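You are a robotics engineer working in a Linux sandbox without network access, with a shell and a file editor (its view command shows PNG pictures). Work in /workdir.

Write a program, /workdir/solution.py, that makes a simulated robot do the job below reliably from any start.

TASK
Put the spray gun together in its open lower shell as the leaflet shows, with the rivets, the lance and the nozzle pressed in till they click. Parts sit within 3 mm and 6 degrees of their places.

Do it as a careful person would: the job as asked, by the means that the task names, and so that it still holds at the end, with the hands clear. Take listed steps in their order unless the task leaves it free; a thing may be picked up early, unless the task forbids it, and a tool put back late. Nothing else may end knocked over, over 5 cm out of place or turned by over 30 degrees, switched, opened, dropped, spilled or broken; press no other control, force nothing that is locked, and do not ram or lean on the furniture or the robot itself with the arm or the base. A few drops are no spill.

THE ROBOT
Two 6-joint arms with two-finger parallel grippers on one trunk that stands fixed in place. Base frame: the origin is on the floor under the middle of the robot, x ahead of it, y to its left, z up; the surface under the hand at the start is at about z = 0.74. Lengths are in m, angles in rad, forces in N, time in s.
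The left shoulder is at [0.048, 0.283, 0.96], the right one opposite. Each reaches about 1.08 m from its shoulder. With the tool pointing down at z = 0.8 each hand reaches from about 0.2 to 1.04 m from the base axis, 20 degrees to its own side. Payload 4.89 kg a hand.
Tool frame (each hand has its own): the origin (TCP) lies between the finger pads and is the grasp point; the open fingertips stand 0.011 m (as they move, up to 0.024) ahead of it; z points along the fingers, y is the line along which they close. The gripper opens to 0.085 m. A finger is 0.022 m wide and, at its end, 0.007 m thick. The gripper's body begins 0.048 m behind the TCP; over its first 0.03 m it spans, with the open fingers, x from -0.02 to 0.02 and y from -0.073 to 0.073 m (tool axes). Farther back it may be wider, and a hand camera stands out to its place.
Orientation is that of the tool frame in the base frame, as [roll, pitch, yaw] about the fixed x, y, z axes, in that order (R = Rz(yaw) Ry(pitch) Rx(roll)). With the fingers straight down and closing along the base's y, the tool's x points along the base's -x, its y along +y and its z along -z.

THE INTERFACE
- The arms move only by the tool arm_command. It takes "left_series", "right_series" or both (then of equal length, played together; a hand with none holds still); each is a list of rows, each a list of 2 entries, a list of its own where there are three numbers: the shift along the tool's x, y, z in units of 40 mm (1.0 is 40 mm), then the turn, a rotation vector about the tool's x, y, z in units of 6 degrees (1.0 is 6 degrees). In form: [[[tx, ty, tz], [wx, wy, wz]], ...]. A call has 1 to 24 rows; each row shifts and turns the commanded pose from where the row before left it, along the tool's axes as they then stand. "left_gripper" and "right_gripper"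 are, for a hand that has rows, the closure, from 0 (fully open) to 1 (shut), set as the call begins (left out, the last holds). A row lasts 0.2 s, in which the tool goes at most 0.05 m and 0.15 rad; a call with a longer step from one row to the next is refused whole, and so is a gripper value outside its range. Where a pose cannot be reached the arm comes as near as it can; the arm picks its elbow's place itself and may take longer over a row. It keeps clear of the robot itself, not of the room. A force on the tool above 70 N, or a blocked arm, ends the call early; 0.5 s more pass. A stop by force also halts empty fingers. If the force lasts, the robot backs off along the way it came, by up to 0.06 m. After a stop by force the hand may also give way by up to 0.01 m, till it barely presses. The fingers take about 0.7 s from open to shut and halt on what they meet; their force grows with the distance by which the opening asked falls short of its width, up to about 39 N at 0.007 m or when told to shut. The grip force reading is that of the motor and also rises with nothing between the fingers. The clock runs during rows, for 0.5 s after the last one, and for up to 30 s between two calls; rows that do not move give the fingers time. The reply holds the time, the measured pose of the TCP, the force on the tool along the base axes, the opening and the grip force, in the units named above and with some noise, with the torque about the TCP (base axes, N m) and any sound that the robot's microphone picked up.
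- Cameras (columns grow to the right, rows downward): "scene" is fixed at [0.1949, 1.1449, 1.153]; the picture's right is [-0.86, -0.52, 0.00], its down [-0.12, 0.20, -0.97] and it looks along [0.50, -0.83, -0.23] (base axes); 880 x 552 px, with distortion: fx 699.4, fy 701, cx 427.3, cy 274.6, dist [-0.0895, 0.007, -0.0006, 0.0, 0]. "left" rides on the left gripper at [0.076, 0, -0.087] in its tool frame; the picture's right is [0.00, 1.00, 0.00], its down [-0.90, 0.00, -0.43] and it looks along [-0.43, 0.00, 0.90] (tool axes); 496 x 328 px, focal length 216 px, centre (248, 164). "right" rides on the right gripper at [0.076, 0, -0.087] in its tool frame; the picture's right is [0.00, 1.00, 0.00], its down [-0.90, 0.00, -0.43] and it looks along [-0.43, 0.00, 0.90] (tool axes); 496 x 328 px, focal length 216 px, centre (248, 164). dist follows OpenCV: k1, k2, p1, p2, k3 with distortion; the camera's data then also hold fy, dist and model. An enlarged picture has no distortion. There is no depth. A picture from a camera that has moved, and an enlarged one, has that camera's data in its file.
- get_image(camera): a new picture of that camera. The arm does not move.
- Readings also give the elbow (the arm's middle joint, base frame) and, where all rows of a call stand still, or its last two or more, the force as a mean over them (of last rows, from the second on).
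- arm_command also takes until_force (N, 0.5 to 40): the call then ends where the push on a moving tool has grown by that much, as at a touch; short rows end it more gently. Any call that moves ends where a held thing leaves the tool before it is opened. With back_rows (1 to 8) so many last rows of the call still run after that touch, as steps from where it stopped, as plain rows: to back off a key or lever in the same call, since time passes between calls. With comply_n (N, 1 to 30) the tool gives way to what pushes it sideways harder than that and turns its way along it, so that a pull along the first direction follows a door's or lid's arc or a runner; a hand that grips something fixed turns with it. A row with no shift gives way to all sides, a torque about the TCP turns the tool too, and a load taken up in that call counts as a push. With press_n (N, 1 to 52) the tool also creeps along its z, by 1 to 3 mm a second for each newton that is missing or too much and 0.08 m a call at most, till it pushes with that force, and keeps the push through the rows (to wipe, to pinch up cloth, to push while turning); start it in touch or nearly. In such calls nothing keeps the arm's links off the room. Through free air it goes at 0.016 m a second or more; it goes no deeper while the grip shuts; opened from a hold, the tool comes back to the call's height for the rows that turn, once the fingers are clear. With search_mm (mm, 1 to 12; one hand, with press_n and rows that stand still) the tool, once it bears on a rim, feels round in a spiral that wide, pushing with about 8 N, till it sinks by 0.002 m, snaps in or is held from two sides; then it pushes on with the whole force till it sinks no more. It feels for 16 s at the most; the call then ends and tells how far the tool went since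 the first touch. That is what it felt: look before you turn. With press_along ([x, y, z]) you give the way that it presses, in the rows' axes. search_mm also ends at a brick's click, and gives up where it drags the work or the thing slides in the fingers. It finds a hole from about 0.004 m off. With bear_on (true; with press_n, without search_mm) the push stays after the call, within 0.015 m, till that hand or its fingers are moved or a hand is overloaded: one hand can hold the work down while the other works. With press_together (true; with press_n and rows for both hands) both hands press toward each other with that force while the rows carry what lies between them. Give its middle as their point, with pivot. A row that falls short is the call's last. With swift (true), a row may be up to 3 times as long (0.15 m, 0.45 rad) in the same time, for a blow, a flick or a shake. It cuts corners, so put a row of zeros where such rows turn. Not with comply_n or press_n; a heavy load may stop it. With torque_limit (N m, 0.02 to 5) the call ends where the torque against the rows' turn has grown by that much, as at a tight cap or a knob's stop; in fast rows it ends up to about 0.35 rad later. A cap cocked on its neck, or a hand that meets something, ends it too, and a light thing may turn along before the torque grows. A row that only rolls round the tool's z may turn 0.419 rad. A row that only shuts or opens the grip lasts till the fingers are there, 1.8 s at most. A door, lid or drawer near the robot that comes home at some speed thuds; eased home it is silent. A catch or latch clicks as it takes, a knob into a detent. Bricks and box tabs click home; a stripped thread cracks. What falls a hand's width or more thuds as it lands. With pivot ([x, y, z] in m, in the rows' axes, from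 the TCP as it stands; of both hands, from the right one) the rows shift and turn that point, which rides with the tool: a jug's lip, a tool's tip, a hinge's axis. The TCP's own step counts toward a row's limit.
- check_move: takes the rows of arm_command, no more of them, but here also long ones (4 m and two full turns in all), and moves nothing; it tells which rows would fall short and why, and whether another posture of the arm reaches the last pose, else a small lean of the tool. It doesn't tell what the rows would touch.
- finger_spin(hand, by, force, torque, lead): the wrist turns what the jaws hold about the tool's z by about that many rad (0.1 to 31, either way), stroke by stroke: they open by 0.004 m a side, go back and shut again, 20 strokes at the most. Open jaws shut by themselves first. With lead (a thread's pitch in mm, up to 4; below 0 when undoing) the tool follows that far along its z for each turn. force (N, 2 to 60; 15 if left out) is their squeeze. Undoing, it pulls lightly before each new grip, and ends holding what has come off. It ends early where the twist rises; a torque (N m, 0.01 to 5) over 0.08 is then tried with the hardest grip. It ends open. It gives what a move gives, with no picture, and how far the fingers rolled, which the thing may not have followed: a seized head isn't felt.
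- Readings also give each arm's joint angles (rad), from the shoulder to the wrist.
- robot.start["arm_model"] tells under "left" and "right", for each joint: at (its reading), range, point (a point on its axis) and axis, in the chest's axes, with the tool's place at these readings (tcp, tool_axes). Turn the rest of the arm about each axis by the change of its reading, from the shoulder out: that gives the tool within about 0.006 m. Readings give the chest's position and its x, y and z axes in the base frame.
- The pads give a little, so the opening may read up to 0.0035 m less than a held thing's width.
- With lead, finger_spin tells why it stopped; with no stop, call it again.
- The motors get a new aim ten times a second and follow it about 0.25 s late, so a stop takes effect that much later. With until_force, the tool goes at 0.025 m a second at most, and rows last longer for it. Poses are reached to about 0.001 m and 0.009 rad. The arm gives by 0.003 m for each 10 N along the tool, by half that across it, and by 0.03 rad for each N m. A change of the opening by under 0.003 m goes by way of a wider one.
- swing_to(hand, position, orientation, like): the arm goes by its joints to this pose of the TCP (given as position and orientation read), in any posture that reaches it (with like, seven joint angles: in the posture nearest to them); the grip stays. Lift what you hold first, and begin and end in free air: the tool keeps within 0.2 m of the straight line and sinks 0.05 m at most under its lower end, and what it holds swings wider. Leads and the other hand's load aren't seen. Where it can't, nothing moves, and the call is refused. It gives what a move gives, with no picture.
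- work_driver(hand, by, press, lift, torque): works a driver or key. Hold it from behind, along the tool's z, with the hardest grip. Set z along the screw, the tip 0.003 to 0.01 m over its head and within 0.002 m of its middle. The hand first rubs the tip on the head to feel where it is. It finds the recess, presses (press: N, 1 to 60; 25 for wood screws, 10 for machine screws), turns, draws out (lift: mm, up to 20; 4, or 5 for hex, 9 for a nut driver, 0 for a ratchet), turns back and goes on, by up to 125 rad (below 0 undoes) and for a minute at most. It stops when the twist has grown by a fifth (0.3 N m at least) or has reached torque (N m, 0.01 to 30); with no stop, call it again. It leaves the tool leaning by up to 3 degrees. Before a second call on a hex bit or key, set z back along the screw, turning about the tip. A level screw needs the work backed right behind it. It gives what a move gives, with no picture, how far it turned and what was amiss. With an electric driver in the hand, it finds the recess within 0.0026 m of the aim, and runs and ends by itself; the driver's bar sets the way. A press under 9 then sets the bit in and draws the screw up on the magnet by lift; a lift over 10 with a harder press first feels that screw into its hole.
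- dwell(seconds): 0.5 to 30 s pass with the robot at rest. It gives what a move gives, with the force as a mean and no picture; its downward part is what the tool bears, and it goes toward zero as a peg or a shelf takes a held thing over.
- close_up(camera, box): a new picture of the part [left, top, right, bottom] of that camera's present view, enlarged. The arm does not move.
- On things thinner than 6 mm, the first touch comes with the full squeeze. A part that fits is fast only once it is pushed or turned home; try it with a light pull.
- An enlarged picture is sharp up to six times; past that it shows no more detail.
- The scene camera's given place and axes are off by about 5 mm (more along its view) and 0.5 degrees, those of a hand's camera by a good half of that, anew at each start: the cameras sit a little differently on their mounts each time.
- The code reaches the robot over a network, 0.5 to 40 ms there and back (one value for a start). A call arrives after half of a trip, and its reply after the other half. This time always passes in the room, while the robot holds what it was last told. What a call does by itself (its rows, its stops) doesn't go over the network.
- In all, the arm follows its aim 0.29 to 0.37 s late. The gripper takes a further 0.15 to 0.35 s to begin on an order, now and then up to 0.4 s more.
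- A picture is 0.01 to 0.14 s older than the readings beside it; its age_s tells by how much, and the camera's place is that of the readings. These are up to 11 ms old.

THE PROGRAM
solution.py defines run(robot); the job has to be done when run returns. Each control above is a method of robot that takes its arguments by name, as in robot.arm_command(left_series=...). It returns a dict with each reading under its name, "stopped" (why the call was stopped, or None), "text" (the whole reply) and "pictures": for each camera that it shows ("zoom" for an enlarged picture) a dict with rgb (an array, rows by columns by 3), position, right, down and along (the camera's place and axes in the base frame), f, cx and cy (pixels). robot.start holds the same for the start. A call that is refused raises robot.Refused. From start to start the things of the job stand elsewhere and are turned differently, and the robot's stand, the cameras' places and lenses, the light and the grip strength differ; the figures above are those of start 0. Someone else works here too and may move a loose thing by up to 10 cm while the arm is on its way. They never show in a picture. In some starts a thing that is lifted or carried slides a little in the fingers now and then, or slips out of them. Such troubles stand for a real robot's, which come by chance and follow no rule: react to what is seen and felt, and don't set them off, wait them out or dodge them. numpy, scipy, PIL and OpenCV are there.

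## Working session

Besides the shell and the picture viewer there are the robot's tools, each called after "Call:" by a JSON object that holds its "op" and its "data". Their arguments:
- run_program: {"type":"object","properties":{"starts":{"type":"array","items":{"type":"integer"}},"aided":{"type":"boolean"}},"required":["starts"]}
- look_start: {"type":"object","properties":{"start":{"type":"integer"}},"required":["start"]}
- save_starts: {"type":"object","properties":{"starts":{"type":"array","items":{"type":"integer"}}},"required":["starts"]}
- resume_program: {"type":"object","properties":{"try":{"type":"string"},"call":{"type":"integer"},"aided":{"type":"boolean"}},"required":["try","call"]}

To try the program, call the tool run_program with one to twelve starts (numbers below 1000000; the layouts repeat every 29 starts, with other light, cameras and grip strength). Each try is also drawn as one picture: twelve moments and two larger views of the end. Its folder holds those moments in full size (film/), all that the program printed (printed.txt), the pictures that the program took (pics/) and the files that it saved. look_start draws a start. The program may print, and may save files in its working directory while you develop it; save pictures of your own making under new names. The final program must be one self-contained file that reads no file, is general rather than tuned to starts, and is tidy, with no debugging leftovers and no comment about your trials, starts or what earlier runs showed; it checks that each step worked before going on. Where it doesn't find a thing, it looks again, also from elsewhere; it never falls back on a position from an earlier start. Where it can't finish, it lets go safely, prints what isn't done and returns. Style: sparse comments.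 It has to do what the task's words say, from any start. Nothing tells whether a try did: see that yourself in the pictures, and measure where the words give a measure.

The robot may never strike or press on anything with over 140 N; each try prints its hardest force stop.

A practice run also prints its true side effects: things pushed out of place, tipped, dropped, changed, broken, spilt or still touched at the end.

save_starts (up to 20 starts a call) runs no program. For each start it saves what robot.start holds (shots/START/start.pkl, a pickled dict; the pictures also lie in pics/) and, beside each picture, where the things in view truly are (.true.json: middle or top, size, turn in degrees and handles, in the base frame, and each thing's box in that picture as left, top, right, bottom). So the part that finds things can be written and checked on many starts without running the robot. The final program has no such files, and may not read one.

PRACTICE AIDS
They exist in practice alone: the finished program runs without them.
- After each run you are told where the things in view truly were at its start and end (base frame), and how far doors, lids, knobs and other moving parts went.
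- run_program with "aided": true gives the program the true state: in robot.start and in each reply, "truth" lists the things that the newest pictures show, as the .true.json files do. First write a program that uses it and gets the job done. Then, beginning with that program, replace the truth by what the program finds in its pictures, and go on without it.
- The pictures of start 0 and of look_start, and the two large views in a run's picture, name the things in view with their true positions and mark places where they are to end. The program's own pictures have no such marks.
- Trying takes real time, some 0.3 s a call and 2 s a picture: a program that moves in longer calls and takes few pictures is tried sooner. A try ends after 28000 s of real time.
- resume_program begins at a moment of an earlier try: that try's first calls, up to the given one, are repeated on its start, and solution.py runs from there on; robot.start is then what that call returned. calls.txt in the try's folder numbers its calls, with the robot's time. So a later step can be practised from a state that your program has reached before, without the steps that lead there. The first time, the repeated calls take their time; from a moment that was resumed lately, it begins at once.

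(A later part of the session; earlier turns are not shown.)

```bash
cd /workdir && ls && cat mk.sh lg.sh && wc -l dev/*.py && cat dev/p0_head.py dev/p1_shape.py
```

```text
__pycache__
dev
lg.sh
mk.sh
pics
runs
shots
solution.py
start0
tab.py
#!/bin/bash
cd /workdir/dev; cat p0_head.py p1_shape.py p2_parts.py p3_fit.py $( [ -f p4_find.py ] && echo p4_find.py ) p5_arm.py "$@" > ../solution.py; python3 -m py_compile ../solution.py
#!/bin/bash
# lg.sh run [from] [to] : notes plus calls with options/sounds
f=$(ls -d /workdir/runs/$1*/ | head -1)log.txt
awk -v a=${2:-0} -v b=${3:-99999} -v all=${ALL:-0} '/^#/{n=substr($1,2)+0} n>=a&&n<=b{ if($0!~/^#/){print n":"$0} else if(all||$0~/until|press|sound|stopped|gripper.: 1/) print}' $f | sed -e 's/np.float64//g' -e "s/the force on the tool changed by as much as was asked; the commanded pose now lies on the row's line.*along it/TOUCH/" | cut -c1-${W:-210}
   59 dev/ba.py
   60 dev/ba2.py
   65 dev/base0.py
   13 dev/e1.py
   11 dev/e2.py
   42 dev/e3.py
   29 dev/e4.py
   21 dev/e5.py
   15 dev/e6.py
   94 dev/e7.py
   20 dev/e8.py
   11 dev/e9.py
   54 dev/lib.py
   86 dev/p0_head.py
   93 dev/p1_shape.py
  118 dev/p2_parts.py
  219 dev/p3_fit.py
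   88 dev/p4_find.py
  138 dev/p5_arm.py
  305 dev/p6_job.py
   68 dev/refine.py
   69 dev/tools.py
   74 dev/x_dev.py
 1752 total
"""Assembles the spray gun: pipe, trigger lock, trigger, top shell, five rivets, lance, nozzle.

Parts are found by colour and outline in the hand cameras' pictures, then measured by fitting
their edges. Poses are 4x4 matrices in metres; the parts' drawings are in millimetres.
"""
import cv2
import numpy as np
from scipy.spatial.transform import Rotation

MM = 0.001
DEG = np.pi / 180
UP = np.array([0.0, 0.0, 1.0])
inv = np.linalg.inv
norm = np.linalg.norm


# ---------------------------------------------------------------- geometry

def pose(position=(0, 0, 0), axes=None):
    T = np.eye(4)
    T[:3, 3] = position
    if axes is not None:
        T[:3, :3] = axes
    return T


def turn(vector):
    return pose(axes=Rotation.from_rotvec(vector).as_matrix())


def shift(x=0.0, y=0.0, z=0.0):
    return pose((x, y, z))


def rx(a):
    return turn((a, 0, 0))


def ry(a):
    return turn((0, a, 0))


def rz(a):
    return turn((0, 0, a))


def from_twist(x):
    return pose(x[:3]) @ turn(x[3:])


def to_twist(T):
    return np.r_[T[:3, 3], Rotation.from_matrix(T[:3, :3]).as_rotvec()]


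def apply(T, points):
    return np.asarray(points, float) @ T[:3, :3].T + T[:3, 3]


def unit(v):
    return np.asarray(v, float) / np.maximum(norm(v, axis=-1, keepdims=True), 1e-12)


def frame(position, z, x):
    """The pose with its z along z and its x as near to x as can be."""
    z = unit(z)
    y = unit(np.cross(z, x))
    return pose(position, np.column_stack([np.cross(y, z), y, z]))


def heading(T):
    return np.arctan2(T[1, 0], T[0, 0])


def wrap(a):
    return (a + np.pi) % (2 * np.pi) - np.pi


def between(A, B, share):
    step = to_twist(inv(A) @ B)
    return A @ from_twist(share * step)


def gap(A, B):
    step = to_twist(inv(A) @ B)
    return norm(step[:3]), norm(step[3:])


# ---------------------------------------------------------------- part models

TABLE, BLACK, HOLE, STEEL, GREY, RED, YELLOW, GREEN, WHITE, FINGER = range(10)
ALONG_X = ry(np.pi / 2)


class Shape:
    """Flat faces and the edges between them, given in mm."""

    def __init__(self):
        self.faces, self.stuff, self.edge_list = [], [], []

    def face(self, loops, stuff, place):
        self.faces.append([apply(place, np.asarray(loop, float) * MM) for loop in loops])
        self.stuff.append(stuff)
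        return len(self.faces) - 1

    def edge(self, a, b, one, other, place, weight):
        self.edge_list.append((*apply(place, np.array([a, b]) * MM), one, other, weight))

    def prism(self, loops, z0, z1, stuff, place=np.eye(4), bore=None, foot=1.0):
        """The first loop is the outline, the others are openings; foot weighs the lower edges."""
        loops = [np.asarray(loop, float) for loop in loops]
        loops = [loop if (cv2.contourArea(np.float32(loop), True) > 0) == (i == 0) else loop[::-1]
                 for i, loop in enumerate(loops)]
        low, high = ([np.c_[loop, np.full(len(loop), z)] for loop in loops] for z in (z0, z1))
        top = self.face(high, stuff, place)
        bottom = self.face([loop[::-1] for loop in low], stuff, place)
        for k, (a, b) in enumerate(zip(low, high)):
            wall = bore if k and bore is not None else stuff
            walls = [self.face([[a[i - 1], a[i], b[i], b[i - 1]]], wall, place) for i in range(len(a))]
            for i, side in enumerate(walls):
                self.edge(b[i - 1], b[i], top, side, place, 1.0)
                self.edge(a[i - 1], a[i], bottom, side, place, foot)
                self.edge(a[i - 1], b[i - 1], walls[i - 1], side, place, 1.0)
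        return self

    def loft(self, rings, stuff, place=np.eye(4), weight=1.0):
        """A closed body through rings that run anticlockwise about a rising z."""
        band = [self.face([rings[0][::-1]], stuff, place)] * len(rings[0])
        for a, b in zip(rings, rings[1:]):
            walls = [self.face([[a[i - 1], a[i], b[i], b[i - 1]]], stuff, place) for i in range(len(a))]
            for i, side in enumerate(walls):
                self.edge(a[i - 1], a[i], band[i], side, place, weight)
                self.edge(a[i - 1], b[i - 1], walls[i - 1], side, place, weight)
            band = walls
        cap = self.face([rings[-1]], stuff, place)
        for i, side in enumerate(band):
            self.edge(rings[-1][i - 1], rings[-1][i], side, cap, place, weight)
        return self

    def lathe(self, profile, stuff, place=np.eye(4), sides=24, weight=1.0):
        rings = [np.c_[circle(0, 0, r, sides), np.full(sides, z)] for z, r in profile]
        return self.loft(rings, stuff, place, weight)

    def patch(self, outline, z, stuff, place=np.eye(4), weight=1.0):
        ring = np.c_[outline, np.full(len(outline), z + 0.05)]
        face = self.face([ring], stuff, place)
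        for i in range(len(ring)):
            self.edge(ring[i - 1], ring[i], face, face, place, weight)
        return self

    def done(self):
        self.stuff = np.array(self.stuff)
        self.normals = unit([np.cross(f[0], np.roll(f[0], -1, 0)).sum(0) for f in self.faces])
        self.anchors = np.array([f[0][0] for f in self.faces])
        self.corners = np.concatenate([loop for f in self.faces for loop in f])
        self.following = np.concatenate([np.roll(loop, -1, 0) for f in self.faces for loop in f])
        self.owner = np.concatenate([np.full(len(loop), i) for i, f in enumerate(self.faces) for loop in f])
        self.a, self.b, self.one, self.other, self.weight = map(np.array, zip(*self.edge_list))
        self.middle = (self.corners.min(0) + self.corners.max(0)) / 2
        self.dots = np.concatenate([np.linspace(a, b, 2 + int(norm(a - b) / (4 * MM))) for a, b in zip(self.a, self.b)])
        return self


def circle(x, y, r, sides=24):
    a = np.arange(sides) * 2 * np.pi / sides
    return np.c_[x + r * np.cos(a), y + r * np.sin(a)]


def box(x0, x1, y0, y1):
    return np.array([(x0, y0), (x1, y0), (x1, y1), (x0, y1)], float)


def arc(x, y, r, start, end, count):
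    a = np.linspace(start, end, count) * DEG
    return list(np.c_[x + r * np.cos(a), y + r * np.sin(a)])


def at_mm(x, y, z=0.0):
    return shift(x * MM, y * MM, z * MM)
```

```bash
cd /workdir && cat dev/p2_parts.py dev/p3_fit.py
```

```text
# The gun's frame: origin in the middle of the lower shell's underside, x toward the handle, y toward the top.
SHELL_HEIGHT = 16
OUTLINE = [(-106.4, 43.1), (-106.6, 80), (-104.8, 83.9), (-100.5, 85.9), (-10, 89.2), (68, 89.5), (71.3, 88.2),
           (84.2, 74.7), (85.8, 70.9), (81.4, 37.4), (107.2, -81), (105.9, -86.4), (101, -89.3), (65, -88.4),
           (-26.9, -88.7), (-30, -87.8), (-34.3, -83.5), (-38.1, -83.8), (-44.2, -81.4), (-47, -75.1), (-46.2, -72.1),
           (-49.9, -67.1), (-64.7, 37.1), (-100.6, 36.9), (-104.7, 38.7)]
GUARD = [(-54.8, 37.2), (34.5, 37.5), (60.5, -78.6), (-25.1, -79), (-29.3, -74.2), (-31, -69), (-36.1, -66.2),
         (-40.4, -63.7)]
HOLES = [(-90.8, 76.6), (-69.6, 46.7), (20.2, 79.1), (56.1, -7.5), (-38.1, -74.9)]
TRIGGER_PIN, LOCK_PIN = (4.4, 46.9), (70.3, -63.4)
LABEL = (-62.8, 3.4, 56.7, 73.9)
TRIGGER_BAR = [(-4.9, -5), (-2.9, -31), (3.4, -62.6), (6.6, -87.4), (2.9, -98.8), (3.2, -102.5), (6, -105),
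               (10, -105), (12.8, -102.1), (17.3, -88.2), (13.8, -61), (7.6, -29.7), (5.5, -4.2)]
DIM = dict(hole=3.24, pin=3.0, pin_top=28.1, spigot=20, hub=6.73, bore=3.5, lock_len=32.8, lock_w=4.43, height=19.8,
           block=33.2, bw=11.5, bh=10.7, tube=5.1, barrel=149.7, cl=28, cr=10.67, kr=11.25, hx=20.6, slant=12.23, hlen=159.7, hexl=14.5,
           hexr=12.7, thr=8.8, thl=10.2, l0=-96, l1=-68, lt=6.2, s0=-49.2, s1=51.8, sr=13.2, n0=71.1, n1=79.8, nr=8.7, plug=5.45,
           l2=95.1, cap=10.95, cap0=-16.1, cap1=0.2, nplug=5.5, nend=16.1, head=6.3, shank=2.8, headh=5.9, capf=8.9, ch0=3, ch1=1.1, capb=9.9, r0=-125, r1=125, rw=18, rh=22)


def lower_shell():
    s = Shape().prism([OUTLINE, GUARD], 0, SHELL_HEIGHT, BLACK, foot=0.3)
    for x, y in HOLES:
        s.lathe([(SHELL_HEIGHT, 4.9), (DIM['spigot'], 4.5)], BLACK, at_mm(x, y), 8, 0)
        s.patch(circle(x, y, DIM['hole'], 16), DIM['spigot'], HOLE, weight=0.5)
    for x, y in (TRIGGER_PIN, LOCK_PIN):
        s.lathe([(SHELL_HEIGHT, DIM['pin']), (DIM['pin_top'] - 1.5, DIM['pin']), (DIM['pin_top'], 2)], STEEL, at_mm(x, y), 16)
    return s.done()


def top_shell(height=SHELL_HEIGHT):
    s = Shape().prism([OUTLINE, GUARD], 0, height, BLACK, foot=0.3)
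    for x, y in HOLES:
        s.patch(circle(x, y, DIM['hole'], 16), height, HOLE)
    return s.patch(box(*LABEL), height, YELLOW).done()


def lever(outline, stuff):
    s = Shape().prism([outline], 0, DIM['height'], stuff, foot=0.5)
    return s.patch(circle(0, 0, DIM['bore'], 16), DIM['height'], HOLE, weight=0.5).done()


def trigger():
    return lever(arc(0, 0, DIM['hub'], -20, 210, 12) + TRIGGER_BAR, RED)


def lock():
    return lever(arc(0, 0, DIM['hub'], -139, 139, 14) + arc(-DIM['lock_len'], 0, DIM['lock_w'], 90, 270, 7), YELLOW)


def coupler(s, mouth):
    """The brass socket, with its mouth at this x and open toward -x."""
    D = DIM
    return s.lathe([(0, D['cr'] - 1.5), (1.5, D['cr']), (4, D['kr']), (18, D['kr']), (19, D['cr'] - 0.3),
                    (D['cl'] - 3.5, D['cr'] - 0.3), (D['cl'], 6.5)], YELLOW, at_mm(mouth, 0) @ ALONG_X)


def pipe():
    D = DIM
    s = Shape()
    rings = [np.c_[arc(D['block'] - 2, D['bw'] - 2, r, 0, 90, 3) + arc(2, D['bw'] - 2, r, 90, 180, 3)
                   + arc(2, 2 - D['bw'], r, 180, 270, 3) + arc(D['block'] - 2, 2 - D['bw'], r, 270, 360, 3), [z] * 12]
             for z, r in ((-D['bh'], 0.6), (1.4 - D['bh'], 2), (D['bh'] - 1.4, 2), (D['bh'], 0.6))]
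    s.loft(rings, YELLOW)
    s.lathe([(-D['barrel'], D['tube']), (0, D['tube'])], STEEL, ALONG_X, weight=0.3)
    coupler(s, -D['barrel'] - D['cl'])
    down = at_mm(D['hx'], 0) @ rz((D['slant'] - 90) * DEG) @ ALONG_X
    s.lathe([(9, D['tube']), (D['hlen'], D['tube'])], STEEL, down, weight=0.3)
    a, b = D['hlen'], D['hlen'] + D['hexl']
    s.lathe([(a, D['hexr'] - 1.5), (a + 1, D['hexr']), (b - 1, D['hexr']), (b, D['hexr'] - 1.5)], YELLOW, down @ rz(np.pi / 6), 6)
    return s.lathe([(b, D['thr']), (b + D['thl'] - 1, D['thr']), (b + D['thl'], D['thr'] - 1)], YELLOW, down).done()


def lance():
    D = DIM
    s = coupler(Shape(), D['l0'])
    s.lathe([(D['l0'] + D['cl'], D['lt']), (D['n0'], D['lt'])], STEEL, ALONG_X, weight=0.3)
    s.lathe([(D['s0'], D['sr'] - 2), (D['s0'] + 2, D['sr']), (D['s1'] - 2, D['sr']), (D['s1'], D['sr'] - 2)], BLACK, ALONG_X @ rz(np.pi / 6), 6)
    s.lathe([(D['n0'], D['nr']), (D['n1'], D['nr'])], STEEL, ALONG_X @ rz(np.pi / 6), 6, 0.3)
    return s.lathe([(D['n1'], D['plug']), (D['l2'] - 1.5, D['plug']), (D['l2'], D['plug'] - 1.5)], STEEL, ALONG_X, weight=0.3).done()


def nozzle():
    D = DIM
    s = Shape().lathe([(D['cap0'], D['capf']), (D['cap0'] + D['ch0'], D['cap']), (D['cap1'] - D['ch1'], D['cap']), (D['cap1'], D['capb'])], GREEN, ALONG_X)
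    return s.lathe([(D['cap1'], D['nplug']), (D['nend'] - 1.5, D['nplug']), (D['nend'], D['nplug'] - 1.5)], STEEL, ALONG_X, weight=0.3).done()


def rivet():
    D = DIM
    s = Shape().lathe([(0, D['head']), (D['headh'] - 1.3, D['head']), (D['headh'], D['head'] - 1.3)], GREY)
    return s.lathe([(-26, 1.8), (-24, D['shank']), (0, D['shank'])], GREY).done()


def rack():
    D = DIM
    s = Shape().prism([box(D['r0'], D['r1'], -D['rw'], D['rw'])], 0, D['rh'], WHITE, foot=0)
    return s.lathe([(-16, 9), (-13, 11), (0, 11)], GREEN, at_mm(103, 0, 33) @ ALONG_X).done()


def finger_shape(opening):
    """A little more than the fingers and their links hide, in the tool frame."""
    w, tip = opening / MM / 2, finger_reach(opening) / MM
    knuckle = np.interp(w, [0, 20, 43], [58, 68, 76])
    s = Shape().prism([box(-22, 22, -40, 40)], -70, -53, FINGER)
    for side in (1, -1):
        pad = [(w - 0.3, tip + 0.7), (w + 8, tip + 0.7), (w + 8, tip - 39), (w - 0.3, tip - 39)]
        links = [(w + 7, tip - 6), (w + 13, tip - 14), (w + 15, tip - 37), (w + 32, tip - 48), (knuckle, -62),
                 (knuckle, -75), (14, -75), (w + 3, tip - 42)]
        for outline, half in ((pad, 11.5), (links, 12)):
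            s.prism([np.array(outline) * (side, 1)], -half, half, FINGER, frame((0, 0, 0), (1, 0, 0), (0, 1, 0)))
    return s.done()


def finger_reach(opening):
    """How far the fingertips stand ahead of the TCP."""
    lean = np.arcsin(opening / 0.114 - np.sin(6 * DEG))
    return 0.024 - 0.057 * max(np.cos(6 * DEG) - np.cos(lean), 0)

# ---------------------------------------------------------------- fitting models to pictures

CAMERA = frame((0.076, 0, -0.087), (-0.4293, 0, 0.9032), (0, 1, 0))
FOCAL, WIDTH, HEIGHT = 215.64, 496, 328
BRIGHT, REDNESS, YELLOWNESS, GREENNESS = range(4)
CHANNELS = np.float32([[1 / 3, 1 / 3, 1 / 3], [1, -0.5, -0.5], [0.5, 0.5, -1], [-0.7, 1, -0.3]])
HUE = {RED: REDNESS, YELLOW: YELLOWNESS, GREEN: GREENNESS}
SHADE = {HOLE: 0, BLACK: 1}


class Lens:
    """How a hand's camera sits on the tool, and the gains that make its table grey."""

    def __init__(self):
        self.mount = CAMERA.copy()
        self.gains = np.ones(3, np.float32)


class View:
    def __init__(self, picture, tool, opening, lens):
        self.rgb = picture['rgb']
        self.f, self.centre = picture['f'], np.array([picture['cx'], picture['cy']]) - 0.5
        self.tool, self.opening, self.lens = tool, opening, lens
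        self.fingers = Body(finger_shape(opening), np.eye(4), lens)
        self.blurred = {}

    @property
    def camera(self):
        return self.tool @ self.lens.mount

    def pixels(self, seen):
        return self.centre + self.f * seen[..., :2] / np.maximum(seen[..., 2:], 0.005)

    def project(self, points):
        return self.pixels(apply(inv(self.camera), points))

    def rays(self, pixels):
        return np.concatenate([(pixels - self.centre) / self.f, np.ones_like(pixels[..., :1])], -1)

    def inside(self, pixels, margin):
        return ((pixels > margin) & (pixels < np.array(self.rgb.shape[1::-1]) - 1 - margin)).all(-1)

    def channels(self, blur):
        if blur not in self.blurred:
            image = (self.rgb * self.lens.gains) @ CHANNELS.T
            self.blurred[blur] = cv2.GaussianBlur(image, (0, 0), blur)
        return self.blurred[blur]


class Body:
    """A shape at a pose: in the base frame, or in the tool frame of the hand whose lens is given."""

    def __init__(self, shape, T, held_by=None):
        self.shape, self.T, self.held_by = shape, T, held_by
        self.pivot = np.eye(4)

    def seen_from(self, view):
        return inv(view.lens.mount if self.held_by is view.lens else view.camera) @ self.T


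class Scenery:
    """The faces that a view sees from the front."""

    def __init__(self, view, bodies):
        self.view = view
        starts, ends, owner, planes, stuff = [], [], [], [], []
        count = 0
        for body in bodies:
            s, T = body.shape, body.seen_from(view)
            normals = s.normals @ T[:3, :3].T
            offset = (normals * apply(T, s.anchors)).sum(1)
            front = offset < -1e-7
            keep = front[s.owner]
            starts.append(view.pixels(apply(T, s.corners[keep])))
            ends.append(view.pixels(apply(T, s.following[keep])))
            owner.append(count + (np.cumsum(front) - 1)[s.owner[keep]])
            planes.append(normals[front] / offset[front, None])
            stuff.append(s.stuff[front])
            count += front.sum()
        self.a, self.b = np.float32(np.concatenate(starts)), np.float32(np.concatenate(ends))
        self.first = np.flatnonzero(np.diff(np.concatenate(owner), prepend=-1))
        self.planes, self.stuff = np.concatenate(planes), np.concatenate(stuff)

    def nearest(self, pixels):
        """The depth and the stuff of the nearest face at each pixel."""
        u, v = np.float32(pixels).T[:, :, None]
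        a, d = self.a, self.b - self.a
        slope = d[:, 0] / np.where(d[:, 1] == 0, np.float32(1), d[:, 1])
        crossed = ((a[:, 1] > v) != (self.b[:, 1] > v)) & (u < a[:, 0] + (v - a[:, 1]) * slope)
        nearness = np.logical_xor.reduceat(crossed, self.first, 1) * (self.view.rays(pixels) @ self.planes.T)
        best = nearness.max(1)
        return 1 / np.maximum(best, 1e-3), np.where(best > 0, self.stuff[nearness.argmax(1)], TABLE)


def contrast(ahead, behind):
    """The channel that shows an edge between two stuffs, and its sign (0: either); None if there is none."""
    if ahead == behind or FINGER in (ahead, behind):
        return None
    if HOLE not in (ahead, behind):
        for stuff, sign in ((ahead, 1), (behind, -1)):
            if stuff in HUE:
                return HUE[stuff], sign
    return BRIGHT, np.sign(SHADE.get(ahead, 2) - SHADE.get(behind, 2))


CONTRAST = np.array([[contrast(a, b) or (-1, 0) for b in range(FINGER + 1)] for a in range(FINGER + 1)])


def outline_samples(view, body, scenery, spacing):
    """Points on the body's visible edges: in its frame, in the picture, their normals, contrast and weight."""
    s, T = body.shape, body.seen_from(view)
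    front = ((s.normals @ T[:3, :3].T) * apply(T, s.anchors)).sum(1) < 0
    marked = (s.one == s.other) | (s.stuff[s.one] != s.stuff[s.other])
    use = (front[s.one] != front[s.other]) | (marked & front[s.one])
    use &= (apply(T, s.a)[:, 2] > 0.02) & (apply(T, s.b)[:, 2] > 0.02) & (s.weight > 0)
    a, b = s.a[use], s.b[use]
    run = view.pixels(apply(T, b)) - view.pixels(apply(T, a))
    length = np.minimum(norm(run, axis=1), 3000) + 1e-9
    total = np.cumsum(length)
    marks = np.arange(spacing / 2, total[-1] if len(total) else 0, spacing)
    k = np.searchsorted(total, marks)
    points = b[k] + (a[k] - b[k]) * ((total[k] - marks) / length[k])[:, None]
    seen = apply(T, points)
    pixels = view.pixels(seen)
    keep = view.inside(pixels, 5)
    keep[keep] = scenery.nearest(pixels[keep])[0] > seen[keep, 2] - 0.4 * MM
    points, pixels, k = points[keep], pixels[keep], k[keep]
    normals = unit(run[k][:, ::-1] * [1, -1])
    kind = CONTRAST[scenery.nearest(pixels + 1.5 * normals)[1], scenery.nearest(pixels - 1.5 * normals)[1]]
    keep = kind[:, 0] >= 0
    return points[keep], pixels[keep], normals[keep], kind[keep], s.weight[use][k][keep]


def find_edges(view, pixels, normals, kind, reach):
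    """How far along each normal the picture's edge lies (px), and how strong it is."""
    blur = 0.7 if reach < 8 else 1.3
    steps = np.arange(-int(reach) - 2, int(reach) + 3)
    line = pixels[:, None] + steps[:, None] * normals[:, None]
    aside = 1.5 * normals[:, None, ::-1] * [1, -1]
    profile = sum(cv2.remap(view.channels(blur), np.float32(line + k * aside), None, cv2.INTER_LINEAR,
                            borderMode=cv2.BORDER_REPLICATE) for k in (-1, 0, 1)) / 3
    rows = np.arange(len(pixels))
    profile = profile[rows, :, kind[:, 0]]
    slope = (profile[:, 2:] - profile[:, :-2]) * blur
    slope = np.where(kind[:, 1:] == 0, abs(slope), slope * kind[:, 1:])
    left, mid, right = slope[:, :-2], slope[:, 1:-1], slope[:, 2:]
    merit = np.where((mid >= left) & (mid > right), np.maximum(mid, 0), 0)
    best = (merit * np.exp(-0.5 * (steps[2:-2] / (0.7 * reach)) ** 2)).argmax(1)
    left, mid, right = left[rows, best], mid[rows, best], right[rows, best]
    fine = np.clip(0.5 * (left - right) / np.minimum(left - 2 * mid + right, -1e-6), -0.5, 0.5)
    return steps[2:-2][best] + fine, merit[rows, best]


class Matches:
    """Edge points of one body paired with edges in one view."""

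    def __init__(self, view, body, scenery, reach, spacing):
        self.view, self.body = view, body
        self.points, pixels, self.normals, kind, self.weight = outline_samples(view, body, scenery, spacing)
        self.count = len(pixels)
        if self.count:
            depth = np.median(apply(body.seen_from(view), self.points)[:, 2])
            self.pixel = depth / view.f
            offset, strength = find_edges(view, pixels, self.normals, kind, np.clip(reach / self.pixel, 2, 60))
            self.target = pixels + offset[:, None] * self.normals
            self.trust = strength ** 2 / (strength ** 2 + 8.0 ** 2)

    def errors(self):
        """Distances (m) to the matched edges, and their slopes by the body's pose and by the camera's mount."""
        T = self.body.seen_from(self.view)
        seen = apply(T, self.points)
        error = ((self.view.pixels(seen) - self.target) * self.normals).sum(1) * seen[:, 2] / self.view.f
        slope = np.c_[self.normals, -(self.normals * seen[:, :2]).sum(1) / seen[:, 2]]
        local, arms = slope @ (T @ self.body.pivot)[:3, :3], apply(inv(self.body.pivot), self.points)
        return error, np.c_[local, np.cross(arms, local)], -np.c_[slope, np.cross(seen, slope)]


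def fit(views, free, others=(), reach=(4, 2, 1, 0.6), lenses=(), spacing=6):
    """Moves the free bodies, given as (body, spread about its pivot), and the lenses' mounts
    till the models' edges lie on the pictures'. Returns the share of each body's edges that then agree."""
    bodies = [body for body, _ in free]
    homes = [body.T @ body.pivot for body in bodies] + [CAMERA] * len(lenses)
    spread = np.concatenate([s for _, s in free] + [[4 * MM] * 3 + [0.5 * DEG] * 3] * len(lenses))
    matches = []
    for width in reach:
        matches = []
        for view in views:
            scenery = Scenery(view, [*bodies, *others, view.fingers])
            matches += [Matches(view, body, scenery, width * MM, spacing) for body in bodies]
        matches = [m for m in matches if m.count]
        for share in (0.6, 0.4, 0.25, 0.2):
            now = [body.T @ body.pivot for body in bodies] + [lens.mount for lens in lenses]
            H = np.diag(spread ** -2.0)
            g = H @ np.concatenate([to_twist(inv(home) @ T) for home, T in zip(homes, now)])
            for m in matches:
                error, by_body, by_mount = m.errors()
                J = np.zeros((m.count, len(spread)))
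                k = 6 * bodies.index(m.body)
                J[:, k:k + 6] = by_body
                if m.view.lens in lenses:
                    k = 6 * (len(bodies) + lenses.index(m.view.lens))
                    J[:, k:k + 6] = by_mount
                scale = max(share * width * MM, 0.5 * m.pixel)
                w = m.weight * m.trust / (1 + (error / scale) ** 2) ** 2 / (1.5 * m.pixel + 0.3 * MM) ** 2
                H += J.T @ (J * w[:, None])
                g += J.T @ (w * error)
            step = -np.linalg.solve(H, g).reshape(-1, 6)
            for body, x in zip(bodies, step):
                body.T = body.T @ body.pivot @ from_twist(x) @ inv(body.pivot)
            for lens, x in zip(lenses, step[len(bodies):]):
                lens.mount = lens.mount @ from_twist(x)
    return [agreement([m for m in matches if m.body is body]) for body in bodies]


def agreement(matches):
    hits = sum((m.weight * (abs(m.errors()[0]) < 0.2 * MM + 0.7 * m.pixel) * (m.trust > 0.2)).sum() for m in matches)
    return hits / (sum(m.weight.sum() for m in matches) + 5)
```

```bash
cd /workdir && cat dev/p4_find.py dev/p5_arm.py
```

```text
# ---------------------------------------------------------------- finding parts by colour

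CELL = 2 * MM
BENCH = (0.45, 1.12, -0.62, 0.68)


def ramp(value, none, full):
    return np.clip((value - none) / (full - none), 0, 1)


def covered(view, bodies):
    mask = np.zeros(view.rgb.shape[:2], np.uint8)
    for body in bodies:
        T = body.seen_from(view)
        for face in body.shape.faces:
            cv2.fillPoly(mask, [np.int32(view.pixels(apply(T, loop)).round()) for loop in face], 1)
    return cv2.dilate(mask, np.ones((5, 5), np.uint8)) > 0


def stuff_maps(view, others):
    """How much each pixel looks like each of the telling stuffs."""
    hidden = covered(view, [view.fingers, *others])
    r, g, b = cv2.GaussianBlur(view.rgb * view.lens.gains, (0, 0), 0.6).transpose(2, 0, 1)
    bright = (r + g + b) / 3
    level = np.percentile(bright[~hidden | hidden.all()], 65)
    scale = bright + 0.15 * level
    maps = {RED: ramp((r - g - np.maximum(g - b, 0)) / scale, 0.08, 0.25),
            YELLOW: ramp((np.minimum(r, g) - b) / scale, 0.12, 0.3),
            GREEN: ramp((g - np.maximum(r, b)) / scale, 0.1, 0.25)}
    plain = 1 - np.maximum.reduce(list(maps.values()))
    maps[BLACK] = ramp(bright / level, 0.68, 0.48) * plain
    maps[WHITE] = ramp(bright / level, 1.0, 1.2) * plain
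    return {stuff: np.float32(image * ~hidden) for stuff, image in maps.items()}


def templates(shape, stuffs):
    """For each stuff, weights that favour it where the shape shows it from above and refuse it all round."""
    half = int(norm(shape.corners[:, :2] - shape.middle[:2], axis=1).max() / CELL) + 8
    plan = np.zeros((2 * half + 1,) * 2, np.uint8)
    for i in sorted(np.flatnonzero(shape.normals[:, 2] > 0.01), key=lambda i: shape.faces[i][0][:, 2].mean()):
        loops = [np.int32(16 * (half + (loop[:, :2] - shape.middle[:2]) / CELL)) for loop in shape.faces[i]]
        cv2.fillPoly(plan, loops, int(shape.stuff[i]), shift=4)
    shown = {stuff: np.uint8(plan == stuff) for stuff in stuffs if (plan == stuff).any()}
    total = sum(np.sqrt(mask.sum()) for mask in shown.values())
    weights = {}
    for stuff, mask in shown.items():
        ring = (cv2.distanceTransform(1 - mask, cv2.DIST_L2, 3) < 7) & (mask == 0)
        weights[stuff] = np.float32((mask / mask.sum() - ring / ring.sum()) * np.sqrt(mask.sum()) / total)
    return weights


def sightings(view, shape, height, others=(), count=3):
    """The likeliest level poses, with their scores, of a shape whose origin lies at this height."""
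    plane = height + 0.75 * shape.corners[:, 2].max()
    x, y = np.meshgrid(np.arange(*BENCH[:2], CELL), np.arange(*BENCH[2:], CELL))
    seen = apply(inv(view.camera), np.dstack([x, y, np.full(x.shape, plane)]))
    pixels = np.float32(view.pixels(seen))
    rows, columns = np.nonzero(view.inside(pixels, 0) & (seen[..., 2] > 0))
    if not len(rows):
        return []
    crop = np.s_[rows.min():rows.max() + 1, columns.min():columns.max() + 1]
    x, y, pixels = x[crop], y[crop], pixels[crop]
    maps = stuff_maps(view, others)
    weights = templates(shape, maps)
    blur = max(0.3, 0.4 * CELL * view.f / np.median(seen[rows, columns, 2]))
    plans = {s: cv2.remap(cv2.GaussianBlur(maps[s], (0, 0), blur), pixels, None, cv2.INTER_LINEAR) for s in weights}
    size = len(next(iter(weights.values())))
    angles = np.linspace(-180, 180, int(np.clip(size, 36, 90)), endpoint=False)
    scores = np.zeros((len(angles), *x.shape), np.float32)
    for score, angle in zip(scores, angles):
        spin = cv2.getRotationMatrix2D((size // 2, size // 2), -angle, 1)
        for s in weights:
            score += cv2.filter2D(plans[s], -1, cv2.warpAffine(weights[s], spin, (size, size)),
                                  borderType=cv2.BORDER_CONSTANT)
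    found = []
    for _ in range(count):
        k, i, j = np.unravel_index(scores.argmax(), scores.shape)
        T = shift(x[i, j], y[i, j], height) @ rz(angles[k] * DEG) @ shift(*-shape.middle[:2])
        found.append((float(scores[k, i, j]), T))
        scores[abs(wrap((angles - angles[k]) * DEG)) < 0.6, max(i - 10, 0):i + 11, max(j - 10, 0):j + 11] = -1
    return found


def balance(view):
    """Sets the lens's gains so that the greater part of this view, the table, is grey."""
    colour = np.median(view.rgb[~covered(view, [view.fingers])], axis=0)
    view.lens.gains = np.float32(colour.mean() / colour)

# ---------------------------------------------------------------- arms

STILL = [[0.0, 0.0, 0.0], [0.0, 0.0, 0.0]]
DOWN = ry(np.pi)


class Trouble(Exception):
    pass


class Kinematics:
    def __init__(self, start, name):
        model = start['arm_model'][name]
        chest = pose(start['chest position'], np.transpose(start['chest axes']))
        self.real = np.flatnonzero(norm(model['axis'], axis=1) > 0.5)
        self.rest, self.limits = np.array(model['at'])[self.real], np.array(model['range'])[self.real]
        self.points = apply(chest, model['point'])[self.real]
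        self.axes = unit(model['axis'])[self.real] @ chest[:3, :3].T
        self.tool = chest @ pose(model['tcp'], np.transpose(model['tool_axes']))

    def forward(self, q):
        T, axes, points = np.eye(4), [], []
        for axis, point, angle in zip(self.axes, self.points, q - self.rest):
            axes.append(T[:3, :3] @ axis)
            points.append(apply(T, point))
            R = cv2.Rodrigues(axis * angle)[0]
            T = T @ pose(point - R @ point, R)
        T = T @ self.tool
        return T, np.c_[np.cross(axes, T[:3, 3] - np.array(points)), axes].T

    def solve(self, target):
        """The joint angles for this pose with the elbow up and the wrist as at rest, or None."""
        q = self.rest.copy()
        for _ in range(30):
            T, J = self.forward(q)
            error = np.r_[target[:3, 3] - T[:3, 3], cv2.Rodrigues(target[:3, :3] @ T[:3, :3].T)[0].ravel()]
            if norm(error) < 1e-3:
                q[5] = wrap(q[5])
                return q
            step = J.T @ np.linalg.solve(J @ J.T + 1e-4 * np.eye(6), error)
            q += step * min(1, 0.6 / abs(step).max())
            q[2] = max(q[2], 0.1)
        return None

    def ease(self, target):
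        """How far (rad) the joints stay from their stops and from the stretched arm; below 0 if out of reach."""
        q = self.solve(target)
        if q is None:
            return -1.0
        return min((q - self.limits[:, 0]).min(), (self.limits[:, 1] - q).min(), 0.6 * (abs(np.sin(q[4])) - 0.3) + 0.3)


class Arm:
    def __init__(self, cell, name):
        self.cell, self.name = cell, name
        self.kinematics = Kinematics(cell.robot.start, name)
        self.lens = Lens()

    def reading(self, key):
        return np.array(self.cell.latest[f'{self.name}_{key}'])

    @property
    def tool(self):
        return pose(self.reading('position'), Rotation.from_euler('xyz', self.reading('orientation')).as_matrix())

    @property
    def opening(self):
        return float(self.reading('grip_width'))

    def command(self, rows, closure=None, **options):
        if closure is not None:
            options[f'{self.name}_gripper'] = float(closure)
        self.cell.latest = self.cell.robot.arm_command(**{f'{self.name}_series': rows}, **options)
        return self.cell.latest

    def rows(self, path, step):
        rows, here = [], self.tool
        for target in path:
            length, angle = gap(here, target)
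            count = int(max(length / step, angle / min(0.14, 5 * step))) + 1
            stops = [between(here, target, k / count) for k in range(count + 1)]
            for a, b in zip(stops, stops[1:]):
                x = to_twist(inv(a) @ b)
                rows.append([list(x[:3] / 0.04), list(x[3:] / (6 * DEG))])
            here = target
        return rows

    def move(self, *path, step=0.04, rest=0, opening=None, **options):
        """Runs through these poses; returns why it stopped early, or None."""
        rows = self.rows(path, step) + [STILL] * rest
        closure = None if opening is None else closure_for(opening)
        for i in range(0, len(rows), 24):
            stopped = self.command(rows[i:i + 24], closure, **options)['stopped']
            if stopped:
                return stopped
        return None

    def travel(self, target, step=0.045, opening=None, height=0.06):
        """Goes to a pose by way of a height that clears what lies on the table, and comes to rest."""
        here, path = self.tool, [target]
        if norm((target - here)[:2, 3]) > 0.03:
            level = self.cell.table + 0.045 + height
            path = [shift(z=level - T[2, 3]) @ T for T in (here, target) if T[2, 3] < level] + path
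        stopped = self.move(*path, step=step, rest=4, opening=opening)
        if stopped:
            note('travel stopped', stopped)

    def settle(self, target, within=0.4 * MM, point=(0, 0, 0), tries=6):
        """Corrects the pose till this point of the tool is where the target puts it."""
        for _ in range(tries):
            miss = norm(apply(self.tool, point) - apply(target, point))
            if miss < within and gap(self.tool, target)[1] < 0.5 * DEG:
                break
            self.move(between(self.tool, target, 0.8), step=0.005, rest=3)

    def grip(self, opening):
        self.command([STILL] * 7, closure_for(opening))

    def picture(self, points=None):
        """A whole view, or an enlarged one round these points."""
        robot = self.cell.robot
        if points is None:
            picture = robot.get_image(camera=self.name)['pictures'][self.name]
        else:
            seen = apply(inv(self.tool @ self.lens.mount), points)
            size = np.array([WIDTH, HEIGHT])
            pixels = np.clip(size / 2 + FOCAL * seen[:, :2] / np.maximum(seen[:, 2:], 0.02), 0, size)
            half = size / 2 * np.clip((np.ptp(pixels, axis=0) * 1.1 / size).max() + 0.03, 1 / 6, 1)
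            middle = np.clip((pixels.min(0) + pixels.max(0)) / 2, half, size - half)
            window = [float(v) for v in (*(middle - half), *(middle + half))]
            picture = robot.close_up(camera=self.name, box=window)['pictures']['zoom']
        axes = frame((0, 0, 0), picture['along'], picture['right'])[:3, :3] @ CAMERA[:3, :3].T
        return View(picture, pose(self.reading('position'), axes), self.opening, self.lens)


def closure_for(opening):
    return float(np.interp(opening, [0, 0.0083, 0.0173, 0.034, 0.059, 0.085], [1, 0.9, 0.8, 0.6, 0.3, 0]))
```

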